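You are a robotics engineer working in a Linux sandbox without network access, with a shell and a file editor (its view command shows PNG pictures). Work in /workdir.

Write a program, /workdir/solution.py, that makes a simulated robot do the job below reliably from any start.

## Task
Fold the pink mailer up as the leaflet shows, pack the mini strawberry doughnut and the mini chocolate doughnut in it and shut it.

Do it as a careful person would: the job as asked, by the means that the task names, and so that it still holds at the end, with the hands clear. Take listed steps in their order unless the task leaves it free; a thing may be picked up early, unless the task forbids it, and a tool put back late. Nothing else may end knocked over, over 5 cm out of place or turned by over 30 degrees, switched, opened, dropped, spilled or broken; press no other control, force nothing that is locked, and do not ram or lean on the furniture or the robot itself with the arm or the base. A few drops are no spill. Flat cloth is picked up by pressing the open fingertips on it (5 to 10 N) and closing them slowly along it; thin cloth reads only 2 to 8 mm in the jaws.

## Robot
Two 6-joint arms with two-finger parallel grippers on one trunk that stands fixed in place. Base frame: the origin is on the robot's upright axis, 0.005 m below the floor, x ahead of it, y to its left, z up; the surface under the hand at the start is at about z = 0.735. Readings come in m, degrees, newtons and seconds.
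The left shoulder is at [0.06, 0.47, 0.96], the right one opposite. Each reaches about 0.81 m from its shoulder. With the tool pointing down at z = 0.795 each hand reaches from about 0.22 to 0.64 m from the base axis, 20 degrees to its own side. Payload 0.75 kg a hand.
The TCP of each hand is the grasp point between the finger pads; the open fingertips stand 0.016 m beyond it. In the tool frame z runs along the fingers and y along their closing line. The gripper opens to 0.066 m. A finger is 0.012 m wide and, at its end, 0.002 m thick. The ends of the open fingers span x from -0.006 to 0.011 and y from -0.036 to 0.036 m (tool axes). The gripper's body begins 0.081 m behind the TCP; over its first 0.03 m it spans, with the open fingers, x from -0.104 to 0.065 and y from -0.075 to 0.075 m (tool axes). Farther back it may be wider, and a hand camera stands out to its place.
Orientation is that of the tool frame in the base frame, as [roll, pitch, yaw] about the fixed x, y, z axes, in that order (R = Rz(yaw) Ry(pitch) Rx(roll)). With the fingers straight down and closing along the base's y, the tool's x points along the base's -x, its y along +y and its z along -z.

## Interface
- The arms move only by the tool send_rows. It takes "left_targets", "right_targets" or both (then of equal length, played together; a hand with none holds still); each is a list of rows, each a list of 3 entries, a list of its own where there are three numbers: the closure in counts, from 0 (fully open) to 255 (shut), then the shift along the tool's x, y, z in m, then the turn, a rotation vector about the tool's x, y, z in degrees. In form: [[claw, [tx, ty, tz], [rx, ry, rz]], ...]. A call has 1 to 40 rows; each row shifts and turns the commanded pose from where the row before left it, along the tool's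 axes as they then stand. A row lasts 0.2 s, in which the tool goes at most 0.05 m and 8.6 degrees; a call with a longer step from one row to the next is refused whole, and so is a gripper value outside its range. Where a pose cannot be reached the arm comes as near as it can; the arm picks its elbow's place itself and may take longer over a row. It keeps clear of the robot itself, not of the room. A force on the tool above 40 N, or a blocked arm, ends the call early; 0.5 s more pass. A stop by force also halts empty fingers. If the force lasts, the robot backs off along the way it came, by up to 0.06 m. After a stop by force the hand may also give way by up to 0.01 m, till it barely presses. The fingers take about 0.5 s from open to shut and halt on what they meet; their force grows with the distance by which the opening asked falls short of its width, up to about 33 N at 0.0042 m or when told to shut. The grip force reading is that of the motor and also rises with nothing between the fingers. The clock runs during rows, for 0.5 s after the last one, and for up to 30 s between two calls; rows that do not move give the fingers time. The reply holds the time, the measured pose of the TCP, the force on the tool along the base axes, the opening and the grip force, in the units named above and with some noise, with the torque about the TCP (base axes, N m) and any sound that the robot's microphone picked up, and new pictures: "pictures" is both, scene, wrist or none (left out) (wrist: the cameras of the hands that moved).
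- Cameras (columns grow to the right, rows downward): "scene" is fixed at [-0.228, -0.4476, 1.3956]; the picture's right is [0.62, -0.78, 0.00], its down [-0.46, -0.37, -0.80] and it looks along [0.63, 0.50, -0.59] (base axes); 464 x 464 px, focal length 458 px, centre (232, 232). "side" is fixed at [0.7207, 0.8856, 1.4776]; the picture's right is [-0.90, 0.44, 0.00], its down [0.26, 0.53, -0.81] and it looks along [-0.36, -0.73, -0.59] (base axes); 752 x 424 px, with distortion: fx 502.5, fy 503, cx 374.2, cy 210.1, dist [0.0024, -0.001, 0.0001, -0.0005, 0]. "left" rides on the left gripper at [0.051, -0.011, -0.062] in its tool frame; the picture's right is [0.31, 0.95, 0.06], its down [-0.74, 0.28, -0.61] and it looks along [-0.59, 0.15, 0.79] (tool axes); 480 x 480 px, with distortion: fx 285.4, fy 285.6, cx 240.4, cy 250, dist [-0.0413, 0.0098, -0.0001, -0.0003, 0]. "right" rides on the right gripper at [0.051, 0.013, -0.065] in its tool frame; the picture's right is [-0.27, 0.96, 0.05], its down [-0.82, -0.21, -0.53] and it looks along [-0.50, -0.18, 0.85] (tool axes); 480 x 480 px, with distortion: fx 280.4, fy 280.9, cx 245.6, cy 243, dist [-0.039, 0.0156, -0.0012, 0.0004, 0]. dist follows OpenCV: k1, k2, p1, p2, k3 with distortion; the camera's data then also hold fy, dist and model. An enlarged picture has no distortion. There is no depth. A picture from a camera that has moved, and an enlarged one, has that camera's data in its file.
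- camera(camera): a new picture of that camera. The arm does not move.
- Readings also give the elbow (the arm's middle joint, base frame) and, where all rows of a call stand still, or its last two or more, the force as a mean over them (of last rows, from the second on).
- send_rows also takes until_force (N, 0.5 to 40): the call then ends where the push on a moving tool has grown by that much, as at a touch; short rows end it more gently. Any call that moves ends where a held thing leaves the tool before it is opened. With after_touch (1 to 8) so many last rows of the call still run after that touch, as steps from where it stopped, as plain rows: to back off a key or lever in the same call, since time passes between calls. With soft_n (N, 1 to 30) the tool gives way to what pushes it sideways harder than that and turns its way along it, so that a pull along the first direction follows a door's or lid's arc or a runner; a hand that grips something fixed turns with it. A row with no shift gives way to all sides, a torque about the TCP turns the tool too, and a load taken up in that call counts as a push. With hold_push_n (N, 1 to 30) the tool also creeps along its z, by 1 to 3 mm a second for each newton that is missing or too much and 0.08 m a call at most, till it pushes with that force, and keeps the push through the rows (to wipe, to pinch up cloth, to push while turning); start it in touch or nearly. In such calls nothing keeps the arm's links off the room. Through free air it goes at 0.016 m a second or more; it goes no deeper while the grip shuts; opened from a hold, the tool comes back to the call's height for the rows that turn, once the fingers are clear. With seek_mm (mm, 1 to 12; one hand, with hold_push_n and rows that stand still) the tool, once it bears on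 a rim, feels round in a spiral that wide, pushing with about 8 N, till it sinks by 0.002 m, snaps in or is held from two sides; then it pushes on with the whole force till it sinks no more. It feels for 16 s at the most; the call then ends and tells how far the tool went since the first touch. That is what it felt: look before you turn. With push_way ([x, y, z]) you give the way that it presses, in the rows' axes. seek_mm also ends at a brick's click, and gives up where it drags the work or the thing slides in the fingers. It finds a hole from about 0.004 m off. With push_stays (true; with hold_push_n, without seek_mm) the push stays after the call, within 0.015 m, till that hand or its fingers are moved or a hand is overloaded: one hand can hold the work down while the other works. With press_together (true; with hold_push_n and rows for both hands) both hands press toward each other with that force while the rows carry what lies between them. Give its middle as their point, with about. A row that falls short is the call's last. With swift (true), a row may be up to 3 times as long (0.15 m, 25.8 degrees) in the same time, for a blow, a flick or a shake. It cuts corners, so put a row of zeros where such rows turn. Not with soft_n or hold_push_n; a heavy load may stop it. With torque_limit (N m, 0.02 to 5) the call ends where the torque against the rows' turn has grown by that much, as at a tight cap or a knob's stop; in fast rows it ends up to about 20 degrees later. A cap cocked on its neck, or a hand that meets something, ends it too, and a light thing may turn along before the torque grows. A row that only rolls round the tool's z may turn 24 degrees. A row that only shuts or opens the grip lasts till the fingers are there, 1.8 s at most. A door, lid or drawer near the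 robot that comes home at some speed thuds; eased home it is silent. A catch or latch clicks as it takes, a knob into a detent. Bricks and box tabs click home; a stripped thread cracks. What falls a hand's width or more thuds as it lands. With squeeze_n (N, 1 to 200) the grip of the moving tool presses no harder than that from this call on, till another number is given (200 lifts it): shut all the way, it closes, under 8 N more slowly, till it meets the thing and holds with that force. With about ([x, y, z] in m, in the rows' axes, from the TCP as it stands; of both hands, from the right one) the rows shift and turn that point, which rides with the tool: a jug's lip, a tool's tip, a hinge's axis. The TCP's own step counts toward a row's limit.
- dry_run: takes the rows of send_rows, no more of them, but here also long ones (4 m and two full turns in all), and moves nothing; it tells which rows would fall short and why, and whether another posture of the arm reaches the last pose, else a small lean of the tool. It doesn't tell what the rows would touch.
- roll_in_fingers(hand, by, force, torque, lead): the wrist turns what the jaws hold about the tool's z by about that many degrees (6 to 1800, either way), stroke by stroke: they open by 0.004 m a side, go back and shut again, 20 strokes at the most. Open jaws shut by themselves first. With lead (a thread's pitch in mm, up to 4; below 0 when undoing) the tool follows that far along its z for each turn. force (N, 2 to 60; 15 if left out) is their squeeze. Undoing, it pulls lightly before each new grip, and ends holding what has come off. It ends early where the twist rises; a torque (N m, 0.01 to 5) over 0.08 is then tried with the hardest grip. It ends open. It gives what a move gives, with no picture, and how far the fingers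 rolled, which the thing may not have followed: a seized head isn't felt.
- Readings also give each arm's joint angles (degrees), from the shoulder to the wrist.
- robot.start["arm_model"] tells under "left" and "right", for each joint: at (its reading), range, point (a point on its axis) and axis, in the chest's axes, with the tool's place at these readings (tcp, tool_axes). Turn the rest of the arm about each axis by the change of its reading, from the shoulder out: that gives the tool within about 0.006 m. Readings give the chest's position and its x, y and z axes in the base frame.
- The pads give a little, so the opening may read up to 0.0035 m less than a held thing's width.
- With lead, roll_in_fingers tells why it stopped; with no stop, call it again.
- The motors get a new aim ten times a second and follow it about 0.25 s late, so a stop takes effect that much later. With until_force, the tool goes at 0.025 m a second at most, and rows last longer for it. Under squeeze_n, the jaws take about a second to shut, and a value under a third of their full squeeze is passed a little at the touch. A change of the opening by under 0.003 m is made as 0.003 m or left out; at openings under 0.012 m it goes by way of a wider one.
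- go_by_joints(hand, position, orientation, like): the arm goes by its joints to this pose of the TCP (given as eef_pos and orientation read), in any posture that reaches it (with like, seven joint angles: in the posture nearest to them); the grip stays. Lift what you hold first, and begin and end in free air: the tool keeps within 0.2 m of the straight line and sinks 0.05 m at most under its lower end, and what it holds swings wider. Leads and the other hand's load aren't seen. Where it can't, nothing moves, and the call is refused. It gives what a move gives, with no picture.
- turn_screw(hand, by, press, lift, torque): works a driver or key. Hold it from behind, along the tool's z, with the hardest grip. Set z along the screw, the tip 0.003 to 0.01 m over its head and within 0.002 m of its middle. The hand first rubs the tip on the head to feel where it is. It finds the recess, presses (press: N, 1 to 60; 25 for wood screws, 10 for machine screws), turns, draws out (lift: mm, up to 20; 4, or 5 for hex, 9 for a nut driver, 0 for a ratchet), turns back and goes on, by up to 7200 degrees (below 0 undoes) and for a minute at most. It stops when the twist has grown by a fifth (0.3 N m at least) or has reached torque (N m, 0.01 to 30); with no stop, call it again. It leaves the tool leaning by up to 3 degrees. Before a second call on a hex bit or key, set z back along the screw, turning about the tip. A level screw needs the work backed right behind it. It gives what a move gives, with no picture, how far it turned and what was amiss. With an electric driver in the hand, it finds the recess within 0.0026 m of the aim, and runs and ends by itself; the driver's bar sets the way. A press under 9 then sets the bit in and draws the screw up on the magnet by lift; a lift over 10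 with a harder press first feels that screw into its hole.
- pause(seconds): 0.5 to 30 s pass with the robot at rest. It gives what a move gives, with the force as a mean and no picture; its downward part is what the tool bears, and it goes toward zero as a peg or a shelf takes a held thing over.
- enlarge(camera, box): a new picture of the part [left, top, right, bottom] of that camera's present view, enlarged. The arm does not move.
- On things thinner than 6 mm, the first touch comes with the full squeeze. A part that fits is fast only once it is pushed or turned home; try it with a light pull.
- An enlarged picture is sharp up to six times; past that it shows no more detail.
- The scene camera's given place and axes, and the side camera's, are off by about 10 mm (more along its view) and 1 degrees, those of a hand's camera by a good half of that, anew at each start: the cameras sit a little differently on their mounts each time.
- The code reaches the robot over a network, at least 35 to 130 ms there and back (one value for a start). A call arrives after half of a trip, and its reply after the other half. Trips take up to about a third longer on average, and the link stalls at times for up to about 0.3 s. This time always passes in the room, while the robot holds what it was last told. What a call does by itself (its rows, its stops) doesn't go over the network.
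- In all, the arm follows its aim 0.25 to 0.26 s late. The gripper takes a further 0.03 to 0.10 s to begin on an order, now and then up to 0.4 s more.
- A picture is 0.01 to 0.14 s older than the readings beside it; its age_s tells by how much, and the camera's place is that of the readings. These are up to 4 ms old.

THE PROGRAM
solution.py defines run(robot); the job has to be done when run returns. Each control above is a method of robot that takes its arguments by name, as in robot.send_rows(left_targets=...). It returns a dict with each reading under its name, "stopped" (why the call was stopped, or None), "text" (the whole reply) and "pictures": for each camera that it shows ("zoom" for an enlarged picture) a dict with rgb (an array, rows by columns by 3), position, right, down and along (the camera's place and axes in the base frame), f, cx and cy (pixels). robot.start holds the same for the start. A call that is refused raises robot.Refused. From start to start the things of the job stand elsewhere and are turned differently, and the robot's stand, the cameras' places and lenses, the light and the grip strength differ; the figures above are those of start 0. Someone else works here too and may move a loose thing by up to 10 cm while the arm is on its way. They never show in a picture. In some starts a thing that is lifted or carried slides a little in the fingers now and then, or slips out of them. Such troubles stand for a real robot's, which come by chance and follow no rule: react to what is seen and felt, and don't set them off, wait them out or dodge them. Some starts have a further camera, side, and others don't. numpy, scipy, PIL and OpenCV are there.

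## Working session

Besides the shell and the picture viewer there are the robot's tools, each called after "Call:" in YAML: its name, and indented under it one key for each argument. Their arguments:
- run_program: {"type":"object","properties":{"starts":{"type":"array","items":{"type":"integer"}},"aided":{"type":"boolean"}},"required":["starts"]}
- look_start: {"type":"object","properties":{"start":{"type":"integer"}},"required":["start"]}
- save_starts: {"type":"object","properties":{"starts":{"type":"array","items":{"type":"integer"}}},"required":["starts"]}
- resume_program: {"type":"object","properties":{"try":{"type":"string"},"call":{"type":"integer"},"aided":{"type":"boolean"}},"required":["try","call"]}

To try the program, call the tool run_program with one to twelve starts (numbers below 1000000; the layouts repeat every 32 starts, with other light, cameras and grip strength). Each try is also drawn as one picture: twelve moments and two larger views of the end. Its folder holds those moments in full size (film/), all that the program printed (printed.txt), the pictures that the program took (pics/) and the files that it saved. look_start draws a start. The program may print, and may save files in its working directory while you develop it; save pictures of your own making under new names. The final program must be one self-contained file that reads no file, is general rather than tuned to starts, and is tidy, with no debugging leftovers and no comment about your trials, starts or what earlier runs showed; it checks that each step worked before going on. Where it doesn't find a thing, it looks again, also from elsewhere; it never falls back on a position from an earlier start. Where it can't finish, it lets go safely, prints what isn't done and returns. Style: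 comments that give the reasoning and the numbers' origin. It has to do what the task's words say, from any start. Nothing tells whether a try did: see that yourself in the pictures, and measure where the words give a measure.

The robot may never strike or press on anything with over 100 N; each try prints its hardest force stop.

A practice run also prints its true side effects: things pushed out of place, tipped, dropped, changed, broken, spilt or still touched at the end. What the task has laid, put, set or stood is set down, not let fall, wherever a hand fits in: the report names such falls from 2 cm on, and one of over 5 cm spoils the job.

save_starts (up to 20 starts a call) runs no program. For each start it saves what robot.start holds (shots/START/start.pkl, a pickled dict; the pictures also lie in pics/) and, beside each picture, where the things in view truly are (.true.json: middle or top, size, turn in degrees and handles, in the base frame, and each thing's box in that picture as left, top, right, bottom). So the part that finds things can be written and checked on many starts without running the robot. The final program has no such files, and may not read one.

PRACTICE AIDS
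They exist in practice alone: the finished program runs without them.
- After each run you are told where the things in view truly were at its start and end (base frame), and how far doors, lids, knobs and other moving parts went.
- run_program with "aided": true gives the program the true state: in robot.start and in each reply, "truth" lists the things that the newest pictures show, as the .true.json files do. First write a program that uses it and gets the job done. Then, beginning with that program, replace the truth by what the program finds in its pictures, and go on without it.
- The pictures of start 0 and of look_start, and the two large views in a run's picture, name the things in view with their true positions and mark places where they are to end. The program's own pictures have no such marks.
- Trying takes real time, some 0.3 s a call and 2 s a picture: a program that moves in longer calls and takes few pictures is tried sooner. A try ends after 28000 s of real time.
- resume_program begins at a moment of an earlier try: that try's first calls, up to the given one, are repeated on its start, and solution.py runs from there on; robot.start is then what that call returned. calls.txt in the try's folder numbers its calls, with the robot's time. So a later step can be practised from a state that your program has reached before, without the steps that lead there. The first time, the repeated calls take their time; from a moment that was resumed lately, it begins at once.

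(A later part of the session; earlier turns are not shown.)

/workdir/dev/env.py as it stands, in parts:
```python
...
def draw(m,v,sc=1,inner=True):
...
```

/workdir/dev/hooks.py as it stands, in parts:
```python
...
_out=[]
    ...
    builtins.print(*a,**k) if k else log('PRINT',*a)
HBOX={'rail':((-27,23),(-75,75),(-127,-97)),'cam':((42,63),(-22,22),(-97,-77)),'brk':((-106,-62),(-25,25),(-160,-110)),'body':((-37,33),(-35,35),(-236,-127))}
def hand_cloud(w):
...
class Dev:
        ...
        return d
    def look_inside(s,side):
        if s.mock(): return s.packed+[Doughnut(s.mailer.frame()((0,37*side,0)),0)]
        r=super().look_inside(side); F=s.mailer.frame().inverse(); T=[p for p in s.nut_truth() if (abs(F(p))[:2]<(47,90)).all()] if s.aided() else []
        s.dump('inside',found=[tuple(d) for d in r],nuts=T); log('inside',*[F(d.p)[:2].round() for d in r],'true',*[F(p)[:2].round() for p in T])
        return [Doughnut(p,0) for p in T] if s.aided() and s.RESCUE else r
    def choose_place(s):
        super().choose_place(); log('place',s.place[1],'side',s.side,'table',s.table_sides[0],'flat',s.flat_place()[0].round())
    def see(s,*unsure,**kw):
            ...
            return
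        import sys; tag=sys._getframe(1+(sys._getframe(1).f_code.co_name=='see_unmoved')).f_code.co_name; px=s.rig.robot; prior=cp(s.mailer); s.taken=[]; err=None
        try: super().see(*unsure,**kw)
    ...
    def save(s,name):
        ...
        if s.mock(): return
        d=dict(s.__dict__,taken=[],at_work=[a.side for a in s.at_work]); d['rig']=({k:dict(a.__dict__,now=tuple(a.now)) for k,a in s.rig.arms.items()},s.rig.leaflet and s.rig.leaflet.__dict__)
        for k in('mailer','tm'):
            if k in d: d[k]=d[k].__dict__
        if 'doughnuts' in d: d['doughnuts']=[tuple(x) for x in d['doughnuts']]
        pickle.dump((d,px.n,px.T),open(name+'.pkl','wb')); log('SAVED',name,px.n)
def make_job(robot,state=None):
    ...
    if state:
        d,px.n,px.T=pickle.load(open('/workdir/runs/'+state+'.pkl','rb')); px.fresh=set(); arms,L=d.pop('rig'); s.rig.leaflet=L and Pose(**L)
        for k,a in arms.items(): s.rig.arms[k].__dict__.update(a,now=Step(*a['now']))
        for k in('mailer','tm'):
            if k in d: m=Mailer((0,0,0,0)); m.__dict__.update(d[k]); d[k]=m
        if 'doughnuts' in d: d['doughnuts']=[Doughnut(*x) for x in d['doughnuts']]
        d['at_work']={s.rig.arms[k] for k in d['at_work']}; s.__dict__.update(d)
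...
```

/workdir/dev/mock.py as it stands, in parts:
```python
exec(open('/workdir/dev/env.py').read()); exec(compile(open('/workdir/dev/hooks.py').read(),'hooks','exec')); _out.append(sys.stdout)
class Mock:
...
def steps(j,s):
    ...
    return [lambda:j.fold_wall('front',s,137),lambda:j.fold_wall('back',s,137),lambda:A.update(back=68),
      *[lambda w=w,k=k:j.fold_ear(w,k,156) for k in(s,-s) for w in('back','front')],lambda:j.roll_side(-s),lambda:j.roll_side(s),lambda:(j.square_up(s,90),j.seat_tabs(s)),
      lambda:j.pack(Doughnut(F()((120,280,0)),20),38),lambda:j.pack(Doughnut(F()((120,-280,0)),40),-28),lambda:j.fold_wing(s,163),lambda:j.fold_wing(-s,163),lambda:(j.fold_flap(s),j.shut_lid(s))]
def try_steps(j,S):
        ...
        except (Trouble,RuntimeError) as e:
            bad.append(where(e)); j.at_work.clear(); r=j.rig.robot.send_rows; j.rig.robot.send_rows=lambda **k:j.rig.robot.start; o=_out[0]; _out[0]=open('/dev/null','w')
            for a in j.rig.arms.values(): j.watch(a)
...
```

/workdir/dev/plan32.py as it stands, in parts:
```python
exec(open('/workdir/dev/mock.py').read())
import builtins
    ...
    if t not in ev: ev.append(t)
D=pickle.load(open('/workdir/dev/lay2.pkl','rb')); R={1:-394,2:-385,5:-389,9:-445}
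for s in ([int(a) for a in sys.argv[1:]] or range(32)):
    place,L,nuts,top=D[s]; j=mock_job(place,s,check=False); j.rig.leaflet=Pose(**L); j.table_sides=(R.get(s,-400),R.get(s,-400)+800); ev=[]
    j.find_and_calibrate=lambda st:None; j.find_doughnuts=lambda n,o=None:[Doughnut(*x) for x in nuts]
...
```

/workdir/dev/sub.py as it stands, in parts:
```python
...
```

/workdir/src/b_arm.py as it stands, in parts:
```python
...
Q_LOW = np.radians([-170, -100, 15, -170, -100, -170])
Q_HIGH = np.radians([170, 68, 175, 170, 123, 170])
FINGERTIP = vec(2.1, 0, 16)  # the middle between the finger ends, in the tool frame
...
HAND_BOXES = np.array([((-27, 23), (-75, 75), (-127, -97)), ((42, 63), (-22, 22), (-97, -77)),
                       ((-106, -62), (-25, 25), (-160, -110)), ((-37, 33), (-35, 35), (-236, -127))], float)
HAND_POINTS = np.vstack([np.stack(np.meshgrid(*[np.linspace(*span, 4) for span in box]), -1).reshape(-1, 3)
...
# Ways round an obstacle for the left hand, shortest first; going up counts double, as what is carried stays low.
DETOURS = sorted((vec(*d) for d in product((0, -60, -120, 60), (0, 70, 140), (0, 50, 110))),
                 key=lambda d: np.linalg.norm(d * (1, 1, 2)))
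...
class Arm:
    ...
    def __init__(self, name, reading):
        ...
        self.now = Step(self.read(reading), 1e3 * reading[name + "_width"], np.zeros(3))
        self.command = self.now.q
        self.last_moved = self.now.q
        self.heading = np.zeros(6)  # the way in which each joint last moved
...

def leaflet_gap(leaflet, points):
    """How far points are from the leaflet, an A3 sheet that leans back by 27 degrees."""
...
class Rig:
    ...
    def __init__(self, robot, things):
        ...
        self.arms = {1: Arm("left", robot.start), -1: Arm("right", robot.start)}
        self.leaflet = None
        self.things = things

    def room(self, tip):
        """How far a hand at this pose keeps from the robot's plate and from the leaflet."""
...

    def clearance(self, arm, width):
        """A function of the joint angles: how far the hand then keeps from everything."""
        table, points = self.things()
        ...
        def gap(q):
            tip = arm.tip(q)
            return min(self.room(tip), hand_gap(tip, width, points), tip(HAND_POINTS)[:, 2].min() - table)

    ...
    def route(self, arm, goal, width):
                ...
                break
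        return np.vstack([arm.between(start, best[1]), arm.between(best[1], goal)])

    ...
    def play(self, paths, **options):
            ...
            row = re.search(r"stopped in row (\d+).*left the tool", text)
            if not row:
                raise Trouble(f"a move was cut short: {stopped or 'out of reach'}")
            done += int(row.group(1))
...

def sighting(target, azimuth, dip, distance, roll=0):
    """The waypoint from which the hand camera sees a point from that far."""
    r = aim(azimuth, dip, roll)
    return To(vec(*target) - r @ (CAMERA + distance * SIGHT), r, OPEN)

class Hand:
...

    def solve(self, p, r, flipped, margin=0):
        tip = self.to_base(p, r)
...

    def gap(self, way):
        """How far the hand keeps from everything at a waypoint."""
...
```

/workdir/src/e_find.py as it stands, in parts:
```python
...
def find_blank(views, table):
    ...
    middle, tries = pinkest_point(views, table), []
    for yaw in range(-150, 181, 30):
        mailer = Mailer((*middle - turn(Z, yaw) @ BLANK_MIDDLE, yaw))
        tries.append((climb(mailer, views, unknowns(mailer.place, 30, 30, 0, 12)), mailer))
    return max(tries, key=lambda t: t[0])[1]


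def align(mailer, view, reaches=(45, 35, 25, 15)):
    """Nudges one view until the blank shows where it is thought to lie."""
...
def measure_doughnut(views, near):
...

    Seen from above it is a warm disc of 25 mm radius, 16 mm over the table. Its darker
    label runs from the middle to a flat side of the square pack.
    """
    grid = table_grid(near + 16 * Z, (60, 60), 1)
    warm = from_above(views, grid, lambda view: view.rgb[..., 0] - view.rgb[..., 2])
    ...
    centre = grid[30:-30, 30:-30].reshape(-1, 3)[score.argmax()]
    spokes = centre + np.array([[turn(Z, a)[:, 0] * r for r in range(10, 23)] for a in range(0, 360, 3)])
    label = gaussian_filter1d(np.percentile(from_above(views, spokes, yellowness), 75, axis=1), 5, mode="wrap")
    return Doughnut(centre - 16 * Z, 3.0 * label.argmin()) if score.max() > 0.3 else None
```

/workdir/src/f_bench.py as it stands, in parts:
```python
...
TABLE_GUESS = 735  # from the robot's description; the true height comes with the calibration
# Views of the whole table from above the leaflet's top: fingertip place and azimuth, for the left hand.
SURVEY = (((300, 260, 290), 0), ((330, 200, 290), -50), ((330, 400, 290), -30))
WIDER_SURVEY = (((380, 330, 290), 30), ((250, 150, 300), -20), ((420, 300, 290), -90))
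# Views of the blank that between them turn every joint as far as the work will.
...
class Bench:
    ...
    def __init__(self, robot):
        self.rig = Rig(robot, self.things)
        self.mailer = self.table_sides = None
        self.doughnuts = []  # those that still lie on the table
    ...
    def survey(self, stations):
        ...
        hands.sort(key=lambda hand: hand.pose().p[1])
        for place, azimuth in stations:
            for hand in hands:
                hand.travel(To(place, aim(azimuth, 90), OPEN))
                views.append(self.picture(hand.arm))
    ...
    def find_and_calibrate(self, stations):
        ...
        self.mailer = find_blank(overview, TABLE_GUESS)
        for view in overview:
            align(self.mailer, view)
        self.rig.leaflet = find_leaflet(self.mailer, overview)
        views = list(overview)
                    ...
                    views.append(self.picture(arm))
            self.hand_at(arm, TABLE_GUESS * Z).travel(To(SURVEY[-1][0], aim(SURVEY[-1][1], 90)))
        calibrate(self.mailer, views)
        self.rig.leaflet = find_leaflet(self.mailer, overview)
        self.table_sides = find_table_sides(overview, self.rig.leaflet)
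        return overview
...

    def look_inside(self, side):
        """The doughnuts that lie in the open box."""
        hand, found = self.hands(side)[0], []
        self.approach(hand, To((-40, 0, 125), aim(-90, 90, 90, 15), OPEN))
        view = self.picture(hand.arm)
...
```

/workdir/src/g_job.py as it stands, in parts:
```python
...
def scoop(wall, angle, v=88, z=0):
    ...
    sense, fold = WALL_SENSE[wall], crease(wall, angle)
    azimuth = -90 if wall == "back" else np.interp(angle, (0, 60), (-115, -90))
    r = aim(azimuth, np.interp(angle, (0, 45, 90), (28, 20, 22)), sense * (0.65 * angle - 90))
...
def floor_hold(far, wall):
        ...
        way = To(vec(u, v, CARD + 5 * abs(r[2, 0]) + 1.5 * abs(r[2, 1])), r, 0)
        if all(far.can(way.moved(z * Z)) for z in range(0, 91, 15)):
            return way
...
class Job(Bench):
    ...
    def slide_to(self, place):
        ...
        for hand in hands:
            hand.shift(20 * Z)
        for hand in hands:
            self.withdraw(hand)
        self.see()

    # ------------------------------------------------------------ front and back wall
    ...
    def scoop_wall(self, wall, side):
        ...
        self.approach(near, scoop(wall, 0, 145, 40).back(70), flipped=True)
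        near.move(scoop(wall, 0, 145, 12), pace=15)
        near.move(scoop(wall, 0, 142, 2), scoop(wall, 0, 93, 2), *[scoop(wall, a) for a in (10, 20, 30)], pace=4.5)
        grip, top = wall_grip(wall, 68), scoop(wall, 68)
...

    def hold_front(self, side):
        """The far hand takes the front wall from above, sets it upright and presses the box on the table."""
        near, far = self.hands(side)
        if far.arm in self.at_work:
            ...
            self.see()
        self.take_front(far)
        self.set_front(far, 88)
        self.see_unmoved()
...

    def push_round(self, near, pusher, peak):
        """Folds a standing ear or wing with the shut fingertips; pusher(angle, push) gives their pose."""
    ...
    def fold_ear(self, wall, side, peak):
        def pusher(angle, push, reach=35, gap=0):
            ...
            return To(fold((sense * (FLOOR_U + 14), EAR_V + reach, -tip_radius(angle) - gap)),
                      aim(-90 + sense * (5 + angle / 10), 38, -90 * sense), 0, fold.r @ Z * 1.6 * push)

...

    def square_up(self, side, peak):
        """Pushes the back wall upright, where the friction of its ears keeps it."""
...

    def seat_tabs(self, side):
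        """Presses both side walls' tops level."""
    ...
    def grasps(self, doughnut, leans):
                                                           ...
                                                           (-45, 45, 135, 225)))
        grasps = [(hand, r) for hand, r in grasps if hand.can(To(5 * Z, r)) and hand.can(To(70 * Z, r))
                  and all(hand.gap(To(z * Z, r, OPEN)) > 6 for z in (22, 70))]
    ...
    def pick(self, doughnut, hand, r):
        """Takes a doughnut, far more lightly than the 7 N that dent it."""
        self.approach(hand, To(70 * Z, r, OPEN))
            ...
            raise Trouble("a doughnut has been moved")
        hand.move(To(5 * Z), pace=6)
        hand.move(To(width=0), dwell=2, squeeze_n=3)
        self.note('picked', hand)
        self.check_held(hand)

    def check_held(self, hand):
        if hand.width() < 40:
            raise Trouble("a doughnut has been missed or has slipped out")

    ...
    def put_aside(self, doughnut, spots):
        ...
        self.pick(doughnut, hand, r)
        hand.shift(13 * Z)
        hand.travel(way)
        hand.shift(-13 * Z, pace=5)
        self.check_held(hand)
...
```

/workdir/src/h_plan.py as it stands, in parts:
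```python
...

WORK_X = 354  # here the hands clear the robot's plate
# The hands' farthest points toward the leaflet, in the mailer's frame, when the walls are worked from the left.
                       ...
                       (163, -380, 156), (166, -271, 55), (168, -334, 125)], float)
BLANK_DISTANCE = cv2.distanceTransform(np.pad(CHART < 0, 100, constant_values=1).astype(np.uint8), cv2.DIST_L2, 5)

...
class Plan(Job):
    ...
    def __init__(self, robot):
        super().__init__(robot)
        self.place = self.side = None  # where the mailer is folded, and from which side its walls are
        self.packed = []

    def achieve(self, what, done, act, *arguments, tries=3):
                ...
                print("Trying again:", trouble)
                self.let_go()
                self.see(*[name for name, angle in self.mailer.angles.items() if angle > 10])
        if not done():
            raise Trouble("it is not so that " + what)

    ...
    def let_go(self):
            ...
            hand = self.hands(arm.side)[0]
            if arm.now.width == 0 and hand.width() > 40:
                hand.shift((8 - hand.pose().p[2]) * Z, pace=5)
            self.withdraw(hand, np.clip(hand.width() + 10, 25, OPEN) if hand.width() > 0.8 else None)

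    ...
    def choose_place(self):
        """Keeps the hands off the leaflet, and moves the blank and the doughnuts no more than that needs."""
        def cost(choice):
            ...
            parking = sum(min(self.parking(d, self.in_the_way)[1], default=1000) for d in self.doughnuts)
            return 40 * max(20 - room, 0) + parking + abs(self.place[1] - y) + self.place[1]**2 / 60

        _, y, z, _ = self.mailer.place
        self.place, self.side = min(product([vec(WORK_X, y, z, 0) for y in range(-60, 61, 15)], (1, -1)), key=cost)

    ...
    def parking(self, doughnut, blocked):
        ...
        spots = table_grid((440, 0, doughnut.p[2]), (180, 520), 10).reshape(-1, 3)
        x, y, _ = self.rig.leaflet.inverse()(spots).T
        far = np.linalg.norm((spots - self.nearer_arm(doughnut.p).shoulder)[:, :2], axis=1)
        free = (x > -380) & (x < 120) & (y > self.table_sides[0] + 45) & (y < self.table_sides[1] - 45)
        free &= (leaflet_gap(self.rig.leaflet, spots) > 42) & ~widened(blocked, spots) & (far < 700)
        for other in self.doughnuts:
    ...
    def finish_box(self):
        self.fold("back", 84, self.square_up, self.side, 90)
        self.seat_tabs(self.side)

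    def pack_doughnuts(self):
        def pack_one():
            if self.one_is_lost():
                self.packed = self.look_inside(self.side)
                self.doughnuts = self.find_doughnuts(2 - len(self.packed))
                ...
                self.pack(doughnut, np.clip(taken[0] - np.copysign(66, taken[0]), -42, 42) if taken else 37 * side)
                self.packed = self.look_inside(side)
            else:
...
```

```bash
cd /workdir && cat > /tmp/e.py <<'E'
exec(open('/workdir/dev/sub.py').read())
sub('src/e_find.py','''    Seen from above it is a warm disc of 25 mm radius, 16 mm over the table. Its darker
    label runs from the middle to a flat side of the square pack.
''','''    Seen from above it is a warm disc of 25 mm radius, 16 mm over the table. The pale corners
    of its square pack stand out from it, 3 mm lower, to a radius of 35 mm.
''','''    spokes = centre + np.array([[turn(Z, a)[:, 0] * r for r in range(10, 23)] for a in range(0, 360, 3)])
    label = gaussian_filter1d(np.percentile(from_above(views, spokes, yellowness), 75, axis=1), 5, mode="wrap")
    return Doughnut(centre - 16 * Z, 3.0 * label.argmin()) if score.max() > 0.3 else None
''','''    spokes = centre - 3 * Z + np.array([[turn(Z, a)[:, 0] * r for r in range(29, 42)] for a in range(0, 360, 3)])
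    pale = from_above(views, spokes, lambda view: np.log(view.rgb[..., 2]**2 / view.rgb[..., 0]))
    corner = np.clip(pale[:, :5].mean(1) - pale[:, -4:].mean(1), 0, 0.5).reshape(4, -1).mean(0)
    yaw = 45 + 3.0 * gaussian_filter1d(corner, 2, mode="wrap").argmax()
    measure_doughnut.score = score.max()
    return Doughnut(centre - 16 * Z, yaw) if score.max() > 0.3 else None
''')
sub('dev/hooks.py',"        if 'doughnuts' in d: d['doughnuts']=[tuple(x) for x in d['doughnuts']]","        for k in('doughnuts','packed'): d[k]=[tuple(x) for x in d[k]]",
"        if 'doughnuts' in d: d['doughnuts']=[Doughnut(*x) for x in d['doughnuts']]","        for k in('doughnuts','packed'): d[k]=[Doughnut(*x) for x in d[k]]")
E
python3 /tmp/e.py; cat > /tmp/a.py <<'E'
exec(open('/workdir/dev/nuts.py').read())
ims=[]
for s in(0,10,28,14,29):
  for f in sorted(glob.glob('/workdir/runs/067_start%d/inside_*'%s))[:3 if s==28 else 2 if s<14 else 1]:
    D=load(f); v=D['views'][-1]; F=D['result'].frame(); o=[]
    for y in(30,-30): d=measure_doughnut([v],F((0,y,CARD))); o+=['%.2f'%measure_doughnut.score,d and F.inverse()(d.p)[:2].round()]
    print(s,*o,'true',*[F.inverse()(p)[:2].round() for p in D['nuts']]); ims.append(np.clip(v.rgb*1.2,0,255).astype('u1'))
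show(ims,5,260)
for pat in('067_start*/nut_*','067_start*/under_*'): print(np.sort([(measure_doughnut(V,p),measure_doughnut.score)[1] for n,V,p,yaw,D in nut_cases(pat)])[:8])
E
python3 /tmp/a.py
```

```text
0 0.46 [-1. 36.] 0.16 None true [ 0. 37.]
0 0.48 [-1. 36.] 0.48 [  0. -30.] true [ 1. 37.] [  0. -29.]
10 0.17 None 0.43 [ -0. -35.] true [  2. -36.]
10 0.22 None 0.46 [  2. -44.] true [  3. -38.] [ 1. 29.]
28 0.14 None 0.22 None true
28 0.15 None 0.33 [ -1. -39.] true [ -2. -37.]
28 0.40 [-4. 26.] 0.41 [ -3. -43.] true [-1. 29.] [ -2. -39.]
14 0.20 None 0.42 [ -1. -38.] true [  1. -37.]
29 0.15 None 0.52 [  2. -41.] true [  3. -37.]
[0.42 0.45 0.48 0.49 0.49 0.51 0.51 0.52]
[0.38 0.41 0.42 0.43 0.45 0.45 0.46 0.48]
```

View /workdir/pics/m.png

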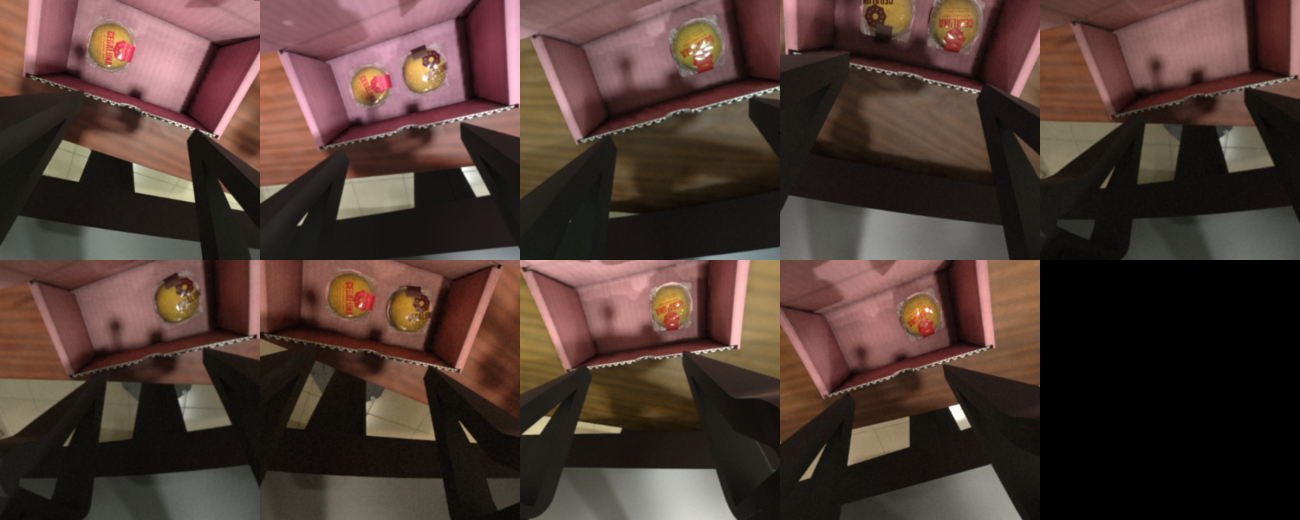

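```bash
cd /workdir && cat > /tmp/a.py <<'E'
exec(open('/workdir/dev/nuts.py').read())
for s in (0,2,3,5,9,10,14,16,22,26,28,29):
  o=[]
  for f in sorted(glob.glob('/workdir/runs/067_start%d/under_*'%s)):
    n=int(f[-8:-4]); g=[x for x in sorted(glob.glob('/workdir/runs/067_start%d/nut_*'%s)) if int(x[-8:-4])<n][-1]
    D=load(f); V=load(g)['views'][-2:]+D['views'][-1:]; A=[];B=[]
    for v in V:
        d=measure_doughnut([v],D['near'])
        if d: c=v.pose().p; u=unit(d.p+16*Z-c); M=np.eye(3)-np.outer(u,u); A.append(M); B.append(M@c)
    p=np.linalg.lstsq(np.vstack(A),np.hstack(B),rcond=None)[0]; o.append('%s%.0f'%(V[0].arm.name[0],p[2]-D['near'][2]))
  print(s,*o,end=' | ')
ims=[]
for f in sorted(glob.glob('/workdir/runs/067_start14/cal_*'))[:1]:
    D=load(f); V=D['views']
    for a in D['arms'].values(): a.q_error[:]=0;a.base_error[:]=0;a.camera_error[:]=0;a.palette=None
    V=[View(v.arm,r) for v,(s,r) in zip(V,D['raw'])]; m=find_blank(V[:6],735); print(m.place)
    for v in V: align(m,v)
    for a in D['arms'].values(): learn_palette(m,[v for v in V if v.arm is a])
    for v in V: align(m,v,(25,15,8,4,3)); print(v.arm.name[0],'%.2f'%support(m,[v]),end=' '); ims.append(draw(m,v))
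show(ims,7,200)
E
python3 /tmp/a.py
```

```text
0 r17 l20 r17 l19 r17 | 2 l19 r20 | 3 r18 l15 | 5 r18 | 9 r16 | 10 r19 l18 r18 l19 | 14 l19 r20 l19 l16 | 16 l15 r18 | 22 l20 r17 | 26 r17 | 28 r15 l17 r16 r14 l19 | 29 l14 r16 l15 | [ 428.3 -210.   735.  -138. ]
r 0.16 l 0.00 r 0.20 l 0.16 r 0.13 l 0.00 l 0.12 l 0.14 l 0.17 l 0.26 l 0.23 r 0.15 r 0.16 r 0.20 r 0.16 r 0.23 r 0.19 r 0.19 r 0.16 r 0.22 r 0.27 r 0.23 
```

View /workdir/pics/m.png

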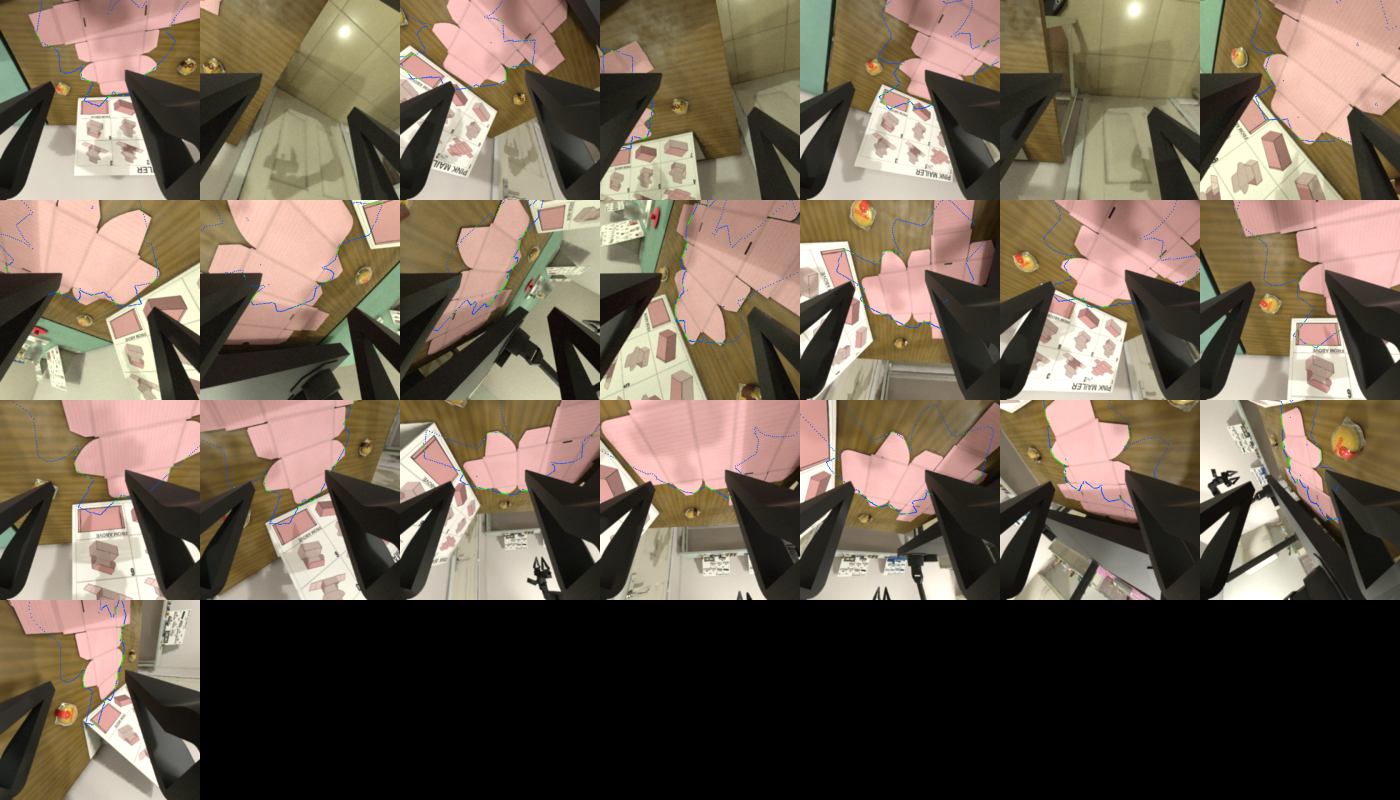

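```bash
cd /workdir && cat > /tmp/a.py <<'E'
exec(open('/workdir/dev/env.py').read())
for f in sorted(glob.glob('/workdir/runs/067_start14/cal_*'))[:1]+[glob.glob('/workdir/runs/067_start%d/cal_*'%s)[0] for s in(3,10,22)]:
    D=load(f); V=D['views']
    for a in D['arms'].values(): a.q_error[:]=0;a.base_error[:]=0;a.camera_error[:]=0;a.palette=None
    V=[View(v.arm,r) for v,(s,r) in zip(V[:6],D['raw'])]; middle=pinkest_point(V,735); T=[]; t0=time.time()
    for yaw in range(-150,181,30):
      for dx in(0,-90):
        m=Mailer((*middle+dx*X-turn(Z,yaw)@BLANK_MIDDLE,yaw)); T.append((round(climb(m,V,unknowns(m.place,30,30,0,12))),dx,m.place[[0,1,3]].round().astype(int).tolist()))
    print(middle,sorted(T)[::-1][:6],round(time.time()-t0,1))
E
python3 /tmp/a.py
```

```text
[ 400. -220.  735.] [(2234, -90, [268, -209, -3]), (1732, -90, [442, -212, 228]), (1715, 0, [428, -210, -138]), (1589, 0, [451, -169, -129]), (1589, -90, [225, -188, -18]), (1570, 0, [412, -192, -36])] 1.7
[330.  90. 735.] [(6140, 0, [234, 81, 6]), (6140, -90, [234, 81, 6]), (6126, 0, [231, 80, 6]), (6126, -90, [231, 80, 6]), (6108, 0, [220, 79, 9]), (6108, -90, [220, 79, 9])] 1.8
[350. -10. 735.] [(4757, 0, [243, -30, 16]), (4750, 0, [243, -31, 17]), (4750, -90, [243, -31, 17]), (4744, 0, [244, -33, 17]), (4704, -90, [242, -38, 18]), (3606, -90, [296, -39, 144])] 1.7
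[300. -60. 735.] [(5073, 0, [269, -98, -15]), (5067, 0, [268, -95, -15]), (5067, -90, [268, -95, -15]), (4995, -90, [254, -86, -18]), (4105, 0, [300, -140, 96]), (4105, -90, [300, -140, 96])] 1.8
```

```bash
cd /workdir && cat > /tmp/e.py <<'E'
exec(open('/workdir/dev/sub.py').read())
sub('src/e_find.py','''    for yaw in range(-150, 181, 30):
        mailer = Mailer((*middle - turn(Z, yaw) @ BLANK_MIDDLE, yaw))''','''    # The robot's plate may hide the near part of the blank, so it is also looked for 90 mm nearer.
    for yaw, nearer in product(range(-150, 181, 30), (0, 90)):
        mailer = Mailer((*middle - nearer * X - turn(Z, yaw) @ BLANK_MIDDLE, yaw))''',
'''    return max(tries, key=lambda t: t[0])[1]


def align(mailer, view, reaches=(45, 35, 25, 15)):''','''    mailer = max(tries, key=lambda t: t[0])[1]
    mailer.place[3] = (mailer.place[3] + 180) % 360 - 180
    for view in views:
        align(mailer, view)
    if max(support(mailer, [view]) for view in views) < 0.5:
        raise Trouble("the flat blank is not found")
    return mailer


def align(mailer, view, reaches=(45, 35, 25, 15, 8, 4, 3)):''',
'25 mm radius, 16 mm over the table','25 mm radius, 18 mm over the table','3 mm lower','5 mm lower','table_grid(near + 16 * Z','table_grid(near + 18 * Z','centre - 3 * Z','centre - 5 * Z','Doughnut(centre - 16 * Z','Doughnut(centre - 18 * Z')
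sub('src/f_bench.py','''fingertip place and azimuth, for the left hand.
SURVEY = (((300, 260, 290), 0), ((330, 200, 290), -50), ((330, 400, 290), -30))
WIDER_SURVEY = (((380, 330, 290), 30), ((250, 150, 300), -20), ((420, 300, 290), -90))''','''fingertip place, azimuth and dip, for the left hand.
SURVEY = (((300, 260, 290), 0, 90), ((300, 170, 290), -20, 108), ((330, 200, 290), -50, 90), ((330, 400, 290), -30, 90))
WIDER_SURVEY = (((380, 330, 290), 30, 90), ((250, 150, 300), -20, 90), ((420, 300, 290), -90, 90))''',
'for place, azimuth in stations:','for place, azimuth, dip in stations:','To(place, aim(azimuth, 90), OPEN)','To(place, aim(azimuth, dip), OPEN)',
'''        for view in overview:
            align(self.mailer, view)
''','','aim(SURVEY[-1][1], 90)','aim(*SURVEY[-1][1:])','self.mailer = self.table_sides = None','self.mailer = None\n        self.place = self.side = None  # where the mailer is folded, and from which side its walls are',
'self.table_sides = find','self.rig.table_sides = find',
'To((-40, 0, 125), aim(-90, 90, 90, 15), OPEN)','sighting((-5, 0, 18), -90, 102, 235, lean=16)')
sub('src/b_arm.py','def sighting(target, azimuth, dip, distance, roll=0):','def sighting(target, azimuth, dip, distance, roll=0, lean=0):','r = aim(azimuth, dip, roll)\n','r = aim(azimuth, dip, roll, lean)\n',
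'product((0, -60, -120, 60), (0, 70, 140), (0, 50, 110))','product((0, -60, -120, 60), (0, 35, 70, 140), (0, 50, 110))',
'''        self.command = self.now.q
''','''        self.loaded = False  # whether it holds a doughnut
        self.command = self.now.q
''','        self.leaflet = None\n','        self.leaflet = self.table_sides = None\n',
'''    def clearance(self, arm, width):
        """A function of the joint angles: how far the hand then keeps from everything."""''','''    def on_table(self, points):
        """How far points are inside the table's edges; it runs from 440 mm before the leaflet to 160 mm behind."""
        x, y, _ = self.leaflet.inverse()(points).T
        return np.min([x + 440, 160 - x, y - self.table_sides[0], self.table_sides[1] - y], axis=0)

    def clearance(self, arm, width):
        """A function of the joint angles: how far the hand then keeps from everything, and a load from the brink."""''',
'''            return min(self.room(tip), hand_gap(tip, width, points), tip(HAND_POINTS)[:, 2].min() - table)''',
'''            return min(self.room(tip), hand_gap(tip, width, points), tip(HAND_POINTS)[:, 2].min() - table,
                       self.on_table(tip.p) - 25 if arm.loaded else np.inf)''',
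'''        return np.vstack([arm.between(start, best[1]), arm.between(best[1], goal)])''','''        stride = 0.5 if arm.loaded else 1
        return np.vstack([arm.between(start, best[1], stride), arm.between(best[1], goal, stride)])''',
'''            if not row:
''','''            if not row or any(arm.loaded for arm in paths):
''')
sub('src/h_plan.py','''        self.place = self.side = None  # where the mailer is folded, and from which side its walls are
''','','''            if arm.now.width == 0 and hand.width() > 40:
                hand.shift((8 - hand.pose().p[2]) * Z, pace=5)
''','''            holds, arm.loaded = arm.loaded and hand.width() > 40, False
            if holds:
                hand.shift((8 - hand.pose().p[2]) * Z, pace=5)
''','''        x, y, _ = self.rig.leaflet.inverse()(spots).T
''','','''        free = (x > -380) & (x < 120) & (y > self.table_sides[0] + 45) & (y < self.table_sides[1] - 45)
        free &= (leaflet_gap(self.rig.leaflet, spots) > 42) & ~widened(blocked, spots) & (far < 700)''','''        free = (self.rig.on_table(spots) > 45) & (leaflet_gap(self.rig.leaflet, spots) > 42)
        free &= ~widened(blocked, spots) & (far < 700)''',
'''        self.fold("back", 84, self.square_up, self.side, 90)
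''','''        pushes = iter((7, 10, 13))
        self.fold("back", 84, lambda: self.square_up(self.side, next(pushes)))
''')
sub('src/g_job.py','np.interp(angle, (0, 60), (-115, -90))','np.interp(angle, (0, 30, 68), (-117, -115, -90))',
'''        near.move(scoop(wall, 0, 145, 12), pace=15)
        near.move(scoop(wall, 0, 142, 2), scoop(wall, 0, 93, 2), *[''','''        near.move(scoop(wall, 0, 145, 15), pace=15)
        near.move(scoop(wall, 0, 142, 6), scoop(wall, 0, 93, 2.5), *[''',
'''    def hold_front(self, side):
        """The far hand takes the front wall from above, sets it upright and presses the box on the table."""
''','''    def hold_front(self, side, across=False):
        """The far hand sets the front wall upright, brings the box back to its place by it and presses it down.

        It grips at its own end of the wall, lying lower once it has to pass a folded wing, or `across` at the other.
        """
        def grip(angle):
            return To(crease("front", angle)((-FLOOR_U - height, v, CARD / 2)), aim(90, dip, 0, 90 - angle), 0)

        beside = (58, -44, 44) if self.mailer.angles["wing", -side] > 45 else (52, -48, 55)
        height, v, dip = (54, 60, 62) if across else beside
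''','aim(-90 + sense * (5 + angle / 10), 38, -90 * sense)','aim(-90 + sense * max(5 + angle / 10, -13 * sense), 38, -90 * sense)',
'''        hand.move(To(5 * Z), pace=6)
        hand.move(To(width=0), dwell=2, squeeze_n=3)
        self.note('picked', hand)
''','''        hand.move(To(4 * Z), pace=6)
        hand.move(To(width=0), dwell=2, squeeze_n=4.5)
        self.note('picked', hand)
        hand.arm.loaded = True
''','far more lightly than','more lightly than','''        if hand.width() < 40:
            raise Trouble("a doughnut has been missed or has slipped out")''','''        """The pack is 51 mm wide between its flat sides, and 65 mm or more between its corners."""
        if not 40 < hand.width() < 59:
            raise Trouble("a doughnut has been missed or has slipped")''',
'''        self.check_held(hand)
        self.withdraw(hand, min(OPEN''','''        self.check_held(hand)
        hand.arm.loaded = False
        self.withdraw(hand, min(OPEN''','hand.shift(13 * Z)','hand.shift(14 * Z, pace=5)','hand.shift(-13 * Z','hand.shift(-14 * Z','hand.can(To(5 * Z, r))','hand.can(To(4 * Z, r))',
'''        hand.shift(20 * Z)
        hand.travel(To((-10, 250, 25), turn(Z, 15) @ aim(-90, 90, 90, 15)))
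        self.check_held(hand)
        hand.move(To((-20, 170, 90)), To((-20, 100, 90)), To((-2, v, 90), aim(-90, 90 + tilt, 90, 15)), pace=12)
        hand.move(To((-2, v, CARD + 5 + 0.35 * abs(tilt))), pace=5)''','''        hand.shift(14 * Z, pace=5)
        hand.travel(To((-10, 215, 18), turn(Z, 15) @ aim(-90, 90, 90, 15)))
        self.check_held(hand)
        hand.move(To((-15, 140, 88)), To((-15, 100, 88)), To((-1, v, 88), aim(-90, 90 + tilt, 90, 15)), pace=12)
        hand.move(To((-1, v, CARD + 4 + 0.35 * abs(tilt))), pace=6)''')
cut('src/g_job.py','        self.take_front(far)\n','    def push_round','''        way = grip(self.mailer.angles["front"])
        self.approach(far, way.back(110, 36))
        far.move(way.back(0, 36), pace=12)
        self.grip(far, way, "front wall")
        self.mailer.angles["front"] = 88
        self.mailer.place = self.place.copy()
        far.move(grip(88), To(force=-10 * Z), pace=3)
        self.see_unmoved()

''')
cut('src/g_job.py','    def square_up','    def seat_tabs','''    def square_up(self, side, push):
        """Pushes the back wall upright, where the friction of its ears keeps it.

        At 77 degrees the ears' corners have to be forced under the side walls' tops, so
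        the far hand pushes back just as hard from right across the box.
        """
        def pusher(angle, push, gap=0):
            return To(crease("back", angle)((FLOOR_U + 60, 78, -5 - gap)), aim(-110, 22, -90), 0, push * vec(-1, 0, -0.1))

        def squeeze(angle, push):
            self.rig.play({near.arm: near.path([pusher(angle, push)] + 8 * [To()], 20),
                           far.arm: far.path([To(force=(push, 0, -10))], 20)})

        near, far = self.hands(side)
        self.hold_front(side, across=True)
        start = self.mailer.angles["back"]
        outside = pusher(start, 0, 8)
        self.approach(near, outside.moved((34, 85, 52)), flipped=True)
        near.move(outside, pace=15)
        near.move(pusher(start, 0), pusher(78, 1.5), pace=4)
        for stage in ((79, push / 2), (81, push), (90, push), (90, 2)):
            squeeze(*stage)
            self.note('squared', near, far)
        self.mailer.angles["back"] = 88
        near.shift(10 * X)
        self.withdraw(near)
        self.withdraw(far, 40)
        self.see("back")

''')
sub('src/h_plan.py','''        pushes = iter((7, 10, 13))
''','''        self.let_go()
        self.see()
        pushes = iter((7, 10, 13))
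''')
sub('dev/hooks.py',"s.table_sides[0]","s.rig.table_sides[0]","s.rig.leaflet and s.rig.leaflet.__dict__)\n","s.rig.leaflet and s.rig.leaflet.__dict__); d['table_sides']=s.rig.table_sides\n","s.rig.leaflet=L and Pose(**L)\n","s.rig.leaflet=L and Pose(**L); s.rig.table_sides=d.pop('table_sides')\n")
sub('dev/plan32.py','R={1:-394,2:-385,5:-389,9:-445}','R={0:-508,1:-394,2:-372,3:-404,5:-400,9:-444,10:-356,14:-412,16:-432,22:-460,26:-492,28:-400,29:-396}','j.table_sides=','j.rig.table_sides=')
E
python3 /tmp/e.py; cat > dev/mc.py <<'E'
exec(open('/workdir/dev/mock.py').read())
import builtins,collections,multiprocessing as mp
def trial(k):
    g=np.random.default_rng(k); ev={}; side=g.choice((1,-1)); j=make_job(Mock(12,False)); _out[0]=open('/dev/null','w')
    for a in j.rig.arms.values():
        a.q_error[:]=np.radians(g.uniform(-1,1,6)*(1.1,.8,.6,5,2.5,4.5)); a.base_error[:]=g.uniform(-4,4,3)
        def r2(step,a=a,row=a.row):
            r=row(step); P=(a.tcp(a.command)*Pose(FINGERTIP))(HAND_POINTS); d=np.hypot(np.maximum(P[:,0]-168,0),np.maximum(P[:,2]-833,0)); d[128:192]-=8; t=j.rig.room(a.tip(step.q))
            f=sys._getframe(1)
            while 'g_job' not in f.f_code.co_filename and f.f_back: f=f.f_back
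            for n,v,lim in(('plate',d.min(),15),('true',t,12),('wrist',np.degrees(abs(a.command[4])),9)):
                if v<lim: key='%s %s:%d'%(n,f.f_code.co_name,f.f_lineno); ev[key]=min(ev.get(key,99),round(v))
            return r
        a.row=r2
    j.place=vec(WORK_X,g.choice((-60,-60,-45,-30,0,30,45,60,60)),g.uniform(721,745),0); j.side=side; j.mailer=Mailer(j.place); j.rig.leaflet=Pose((800,0,735)); j.rig.table_sides=(-500,500); j.rig.on_table=lambda p:100
    j.mailer.place[0]=g.uniform(250,325)
    for a in j.rig.arms.values(): j.watch(a)
    see=j.see
    def s2(*a):
        if j.mailer.angles['back']>25 and sys._getframe(1).f_code.co_name!='see_unmoved': j.mailer.place=j.place+g.uniform((-4,-8,0,-2.5),(7,8,0,2.5))
        see(*a)
    j.see=s2; A=j.mailer.angles; F=j.mailer.frame
    for b in try_steps(j,[lambda:j.bring_to(j.place,side,101)]+steps(j,side)+[lambda:Plan.look_inside(j,side),lambda:Plan.look_inside(j,-side)]): ev[re.sub(r'(left|right) ','',b.split('[')[0])]=b.split('joints')[-1][-42:].replace('  ',' ').replace('.','') if 'joints' in b else ''
    return [(key,'%s@%d'%(v,j.place[1]*side)) for key,v in ev.items()]
R=collections.defaultdict(list)
for o in mp.Pool(2).map(trial,range(int(sys.argv[1]))):
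    for k,v in o: R[k].append(v)
for k,v in sorted(R.items()): builtins.print(k,len(v),*sorted(v,key=lambda s:(len(s.split('@')[0]),s))[:(2 if '[' in v[0] else 6)])
E
sed -i "s/lambda:(j.square_up(s,90),j.seat_tabs(s))/lambda:(j.let_go(),j.square_up(s,10),j.seat_tabs(s))/" dev/mock.py; time OMP_NUM_THREADS=1 python3 dev/mc.py 60
```

```text
multiprocessing.pool.RemoteTraceback: 
"""
Traceback (most recent call last):
  File "/workdir/dev/mc.py", line 23, in trial
    for b in try_steps(j,[lambda:j.bring_to(j.place,side,101)]+steps(j,side)+[lambda:Plan.look_inside(j,side),lambda:Plan.look_inside(j,-side)]): ev[re.sub(r'(left|right) ','',b.split('[')[0])]=b.split('joints')[-1][-42:].replace('  ',' ').replace('.','') if 'joints' in b else ''
             ~~~~~~~~~^^^^^^^^^^^^^^^^^^^^^^^^^^^^^^^^^^^^^^^^^^^^^^^^^^^^^^^^^^^^^^^^^^^^^^^^^^^^^^^^^^^^^^^^^^^^^^^^^^^^^^^^^^^^^^^^^^^^^^^^^^
  File "<string>", line 25, in try_steps
  File "/workdir/dev/mc.py", line 23, in <lambda>
    for b in try_steps(j,[lambda:j.bring_to(j.place,side,101)]+steps(j,side)+[lambda:Plan.look_inside(j,side),lambda:Plan.look_inside(j,-side)]): ev[re.sub(r'(left|right) ','',b.split('[')[0])]=b.split('joints')[-1][-42:].replace('  ',' ').replace('.','') if 'joints' in b else ''
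                                                                                     ~~~~~~~~~~~~~~~~^^^^^^^^
  File "/workdir/src/f_bench.py", line 156, in look_inside
    view = self.picture(hand.arm)
  File "hooks", line 92, in picture
AttributeError: 'Mock' object has no attribute 'camera'
"""

The above exception was the direct cause of the following exception:

Traceback (most recent call last):
  File "/workdir/dev/mc.py", line 26, in <module>
    for o in mp.Pool(2).map(trial,range(int(sys.argv[1]))):
             ~~~~~~~~~~~~~~^^^^^^^^^^^^^^^^^^^^^^^^^^^^^^^
AttributeError: 'Mock' object has no attribute 'camera'

real	0m29.917s
user	0m58.428s
sys	0m0.098s
```

```bash
cd /workdir && python3 - <<'E'
exec(open('/workdir/dev/sub.py').read())
sub('dev/mc.py',"+[lambda:Plan.look_inside(j,side),lambda:Plan.look_inside(j,-side)]","+[lambda s=s:(j.hands(s)[0].travel(sighting((-5,0,18),-90,102,235,lean=16)),j.watch(j.rig.arms[s])) for s in(1,-1)]")
E
time OMP_NUM_THREADS=1 python3 dev/mc.py 80 2>&1 | tail -40
```

```text
 the hand cannot reach  10  [-70 65 12 23 111 22])@60  [-70 66 12 23 104 29])@-60
pack:374 the hand cannot reach  2  [-66 68 35 22 79 114])@-60  [-67 68 34 22 81 107])@60
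plate fold_ear:211 6 12@-30 13@-30 13@30 14@-60 15@-30 15@-60
plate grip:57 29 2@30 3@30 4@30 5@45 6@-60 7@45
plate hold_floor:86 14 3@-30 4@-60 5@-30 5@-30 5@30 7@-30
plate pack:371 2 14@-30 15@30
plate scoop_wall:114 21 6@30 8@45 8@45 8@60 9@30 9@30
plate scoop_wall:115 26 5@30 5@30 7@-30 7@30 7@45 7@60
plate scoop_wall:117 3 11@30 13@30 14@30
plate scoop_wall:121 9 7@-30 7@-60 10@-30 10@-30 10@30 11@-30
true grip:57 9 7@-30 7@45 10@45 10@60 11@-30 11@-60
true scoop_wall:115 2 9@-30 9@45
true scoop_wall:117 2 11@-30 11@45
wrist grip:57 5 7@60 8@0 8@60 9@60 9@60
wrist hold_front:188 5 7@60 8@0 8@60 9@60 9@60
real	4m46.603s
user	9m26.637s
sys	0m0.220s
```

```bash
cd /workdir && cat > /tmp/e.py <<'E'
exec(open('/workdir/dev/sub.py').read())
cut('src/b_arm.py','    def room(self, tip):','    def on_table','''    def room(self, arm, q):
        """How far a hand keeps from the leaflet and from the robot's plate.

        The robot itself refuses to come within about 10 mm of its plate, going by its readings.
        """
        true, read = arm.tip(q)(HAND_POINTS), arm.tcp(q)(HAND_POINTS + FINGERTIP)
        gap = min(plate_gap(true), plate_gap(read) - 9)
        return min(gap, leaflet_gap(self.leaflet, true).min()) if self.leaflet else gap

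''')
cut('src/b_arm.py','    def solve(self, p, r, flipped, margin=0):','    def gap(self','''    def solve(self, p, r, flipped, margin=-3):
        tip = self.to_base(p, r)
        q = self.arm.solve(tip, flipped)
        if self.rig.room(self.arm, q) < margin:
            raise Trouble(f"the {self.arm.name} hand has no room at {tip.p.round()}")
        return q

''')
sub('src/b_arm.py','self.room(tip), hand_gap','self.room(arm, q), hand_gap','((-106, -62)','((-114, -62)','[170, 68, 175','[170, 70, 175','''def leaflet_gap(''','''def plate_gap(points):
    return np.maximum(points[:, 0] - PLATE_FRONT, points[:, 2] - PLATE_TOP).min()


def leaflet_gap(''')
sub('src/g_job.py','for z in range(0, 91, 15)','for z in range(-8, 91, 14)',
'''        def grip(angle):
''','''        def grip(angle, dip):
''','height, v, dip = (54','height, v, least = (54','''        way = grip(self.mailer.angles["front"])
''','''        for dip in (least, least + 4, least + 8):
            way = grip(self.mailer.angles["front"], dip)
            if all(far.can(pose) for pose in (way, way.back(55), way.back(110), grip(88, dip))):
                break
''','far.move(grip(88), To','far.move(grip(88, dip), To')
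sub('src/f_bench.py','def look_inside(self, side):','def look_inside(self):','self.hands(side)[0], []','self.hands(1 if self.mailer.place[1] > 0 else -1)[0], []','-90, 102, 235, lean=16','-90, 100, 230, lean=16')
sub('src/h_plan.py','self.look_inside(self.side)','self.look_inside()','self.look_inside(side)','self.look_inside()',
'WORK_X = 354  # here the hands clear the robot\'s plate','WORK_X = (354, 360, 366)  # from here on the hands clear the robot\'s plate, by how the arms err',
'''            return 40 * max(20 - room, 0) + parking + abs(self.place[1] - y) + self.place[1]**2 / 60
''','''            hand = Hand(self.rig, self.rig.arms[self.side], lambda: frame_at(self.place), self.side)
            cramped = sum(not hand.can(way.moved(-spare * X), True) for way in NEAR_PLATE for spare in (-4, 0, 3))
            return 40 * max(20 - room, 0) + 80 * cramped + parking + abs(self.place[1] - y) + self.place[1]**2 / 60
''','''        self.place, self.side = min(product([vec(WORK_X, y, z, 0) for y in range(-60, 61, 15)], (1, -1)), key=cost)''','''        places = [vec(*xy, z, 0) for xy in product(WORK_X, range(-45, 46, 15))]
        self.place, self.side = min(product(places, (1, -1)), key=cost)''',
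'Keeps the hands off the leaflet, and','Keeps the hands off leaflet and plate, and',
'BLANK_DISTANCE = cv2','NEAR_PLATE = scoop("front", 10), scoop("front", 30), wall_grip("front", 68)\nBLANK_DISTANCE = cv2')
sub('dev/hooks.py','def look_inside(s,side):','def look_inside(s):','(0,37*side,0)','(0,s.last_v,0)','super().look_inside(side)','super().look_inside()','    def choose_place(s):','    def pack(s,d,v): s.last_v=v; super().pack(d,v)\n    def choose_place(s):',"log('place',s.place[1]","log('place',s.place[:2]",'((-106,-62)','((-114,-62)')
sub('dev/mc.py',"; d[128:192]-=8; t=j.rig.room(a.tip(step.q))","; t=plate_gap(a.tip(step.q)(HAND_POINTS))",'vec(WORK_X,g.choice((-60,-60,-45,-30,0,30,45,60,60))','vec(360,g.choice((-45,-45,-30,0,30,45,45))',
"+[lambda s=s:(j.hands(s)[0].travel(sighting((-5,0,18),-90,102,235,lean=16)),j.watch(j.rig.arms[s])) for s in(1,-1)]","+[lambda:j.hands(1 if j.mailer.place[1]>0 else -1)[0].travel(sighting((-5,0,18),-90,100,230,lean=16))]",
"        see(*a)\n","        if a==('front',): j.mailer.angles['front']=g.uniform(72,82)\n        see(*a)\n","while 'g_job' not in f.f_code.co_filename and f.f_back","while ('g_job' not in f.f_code.co_filename or f.f_code.co_name=='grip') and f.f_back","d.min(),15)","d.min(),13)")
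E
python3 /tmp/e.py; grep -n "range" -A0 <(python3 -c "
import pickle; s=pickle.load(open('/workdir/shots/12/start.pkl','rb')); print([j['range'] for j in s['arm_model']['left']['joints']],'range')") ; time OMP_NUM_THREADS=1 python3 dev/mc.py 80 2>&1 | tail -40
```

```text
plate scoop_wall:114 1 12@0
plate scoop_wall:115 2 11@0 12@30
plate scoop_wall:119 6 8@0 9@30 10@0 10@30 11@-45 13@45
true scoop_wall:114 3 11@-30 12@-30 12@30
true scoop_wall:115 6 8@-30 8@30 11@-45 12@-30 12@30 12@45
wrist hold_front:191 16 2@-30 2@-45 3@-30 4@-45 5@-30 5@-30
wrist hold_front:192 16 2@-30 2@-45 3@-30 4@-45 5@-30 5@-30
wrist hold_front:195 5 6@-45 8@-30 8@-30 8@-45 9@-30Traceback (most recent call last):
  File "<string>", line 2, in <module>
    import pickle; s=pickle.load(open('/workdir/shots/12/start.pkl','rb')); print([j['range'] for j in s['arm_model']['left']['joints']],'range')
                                                                                                       ~~~~~~~~~~~~~~~~~~~~~~^^^^^^^^^^
KeyError: 'joints'

real	5m12.974s
user	10m16.656s
sys	0m0.235s
```

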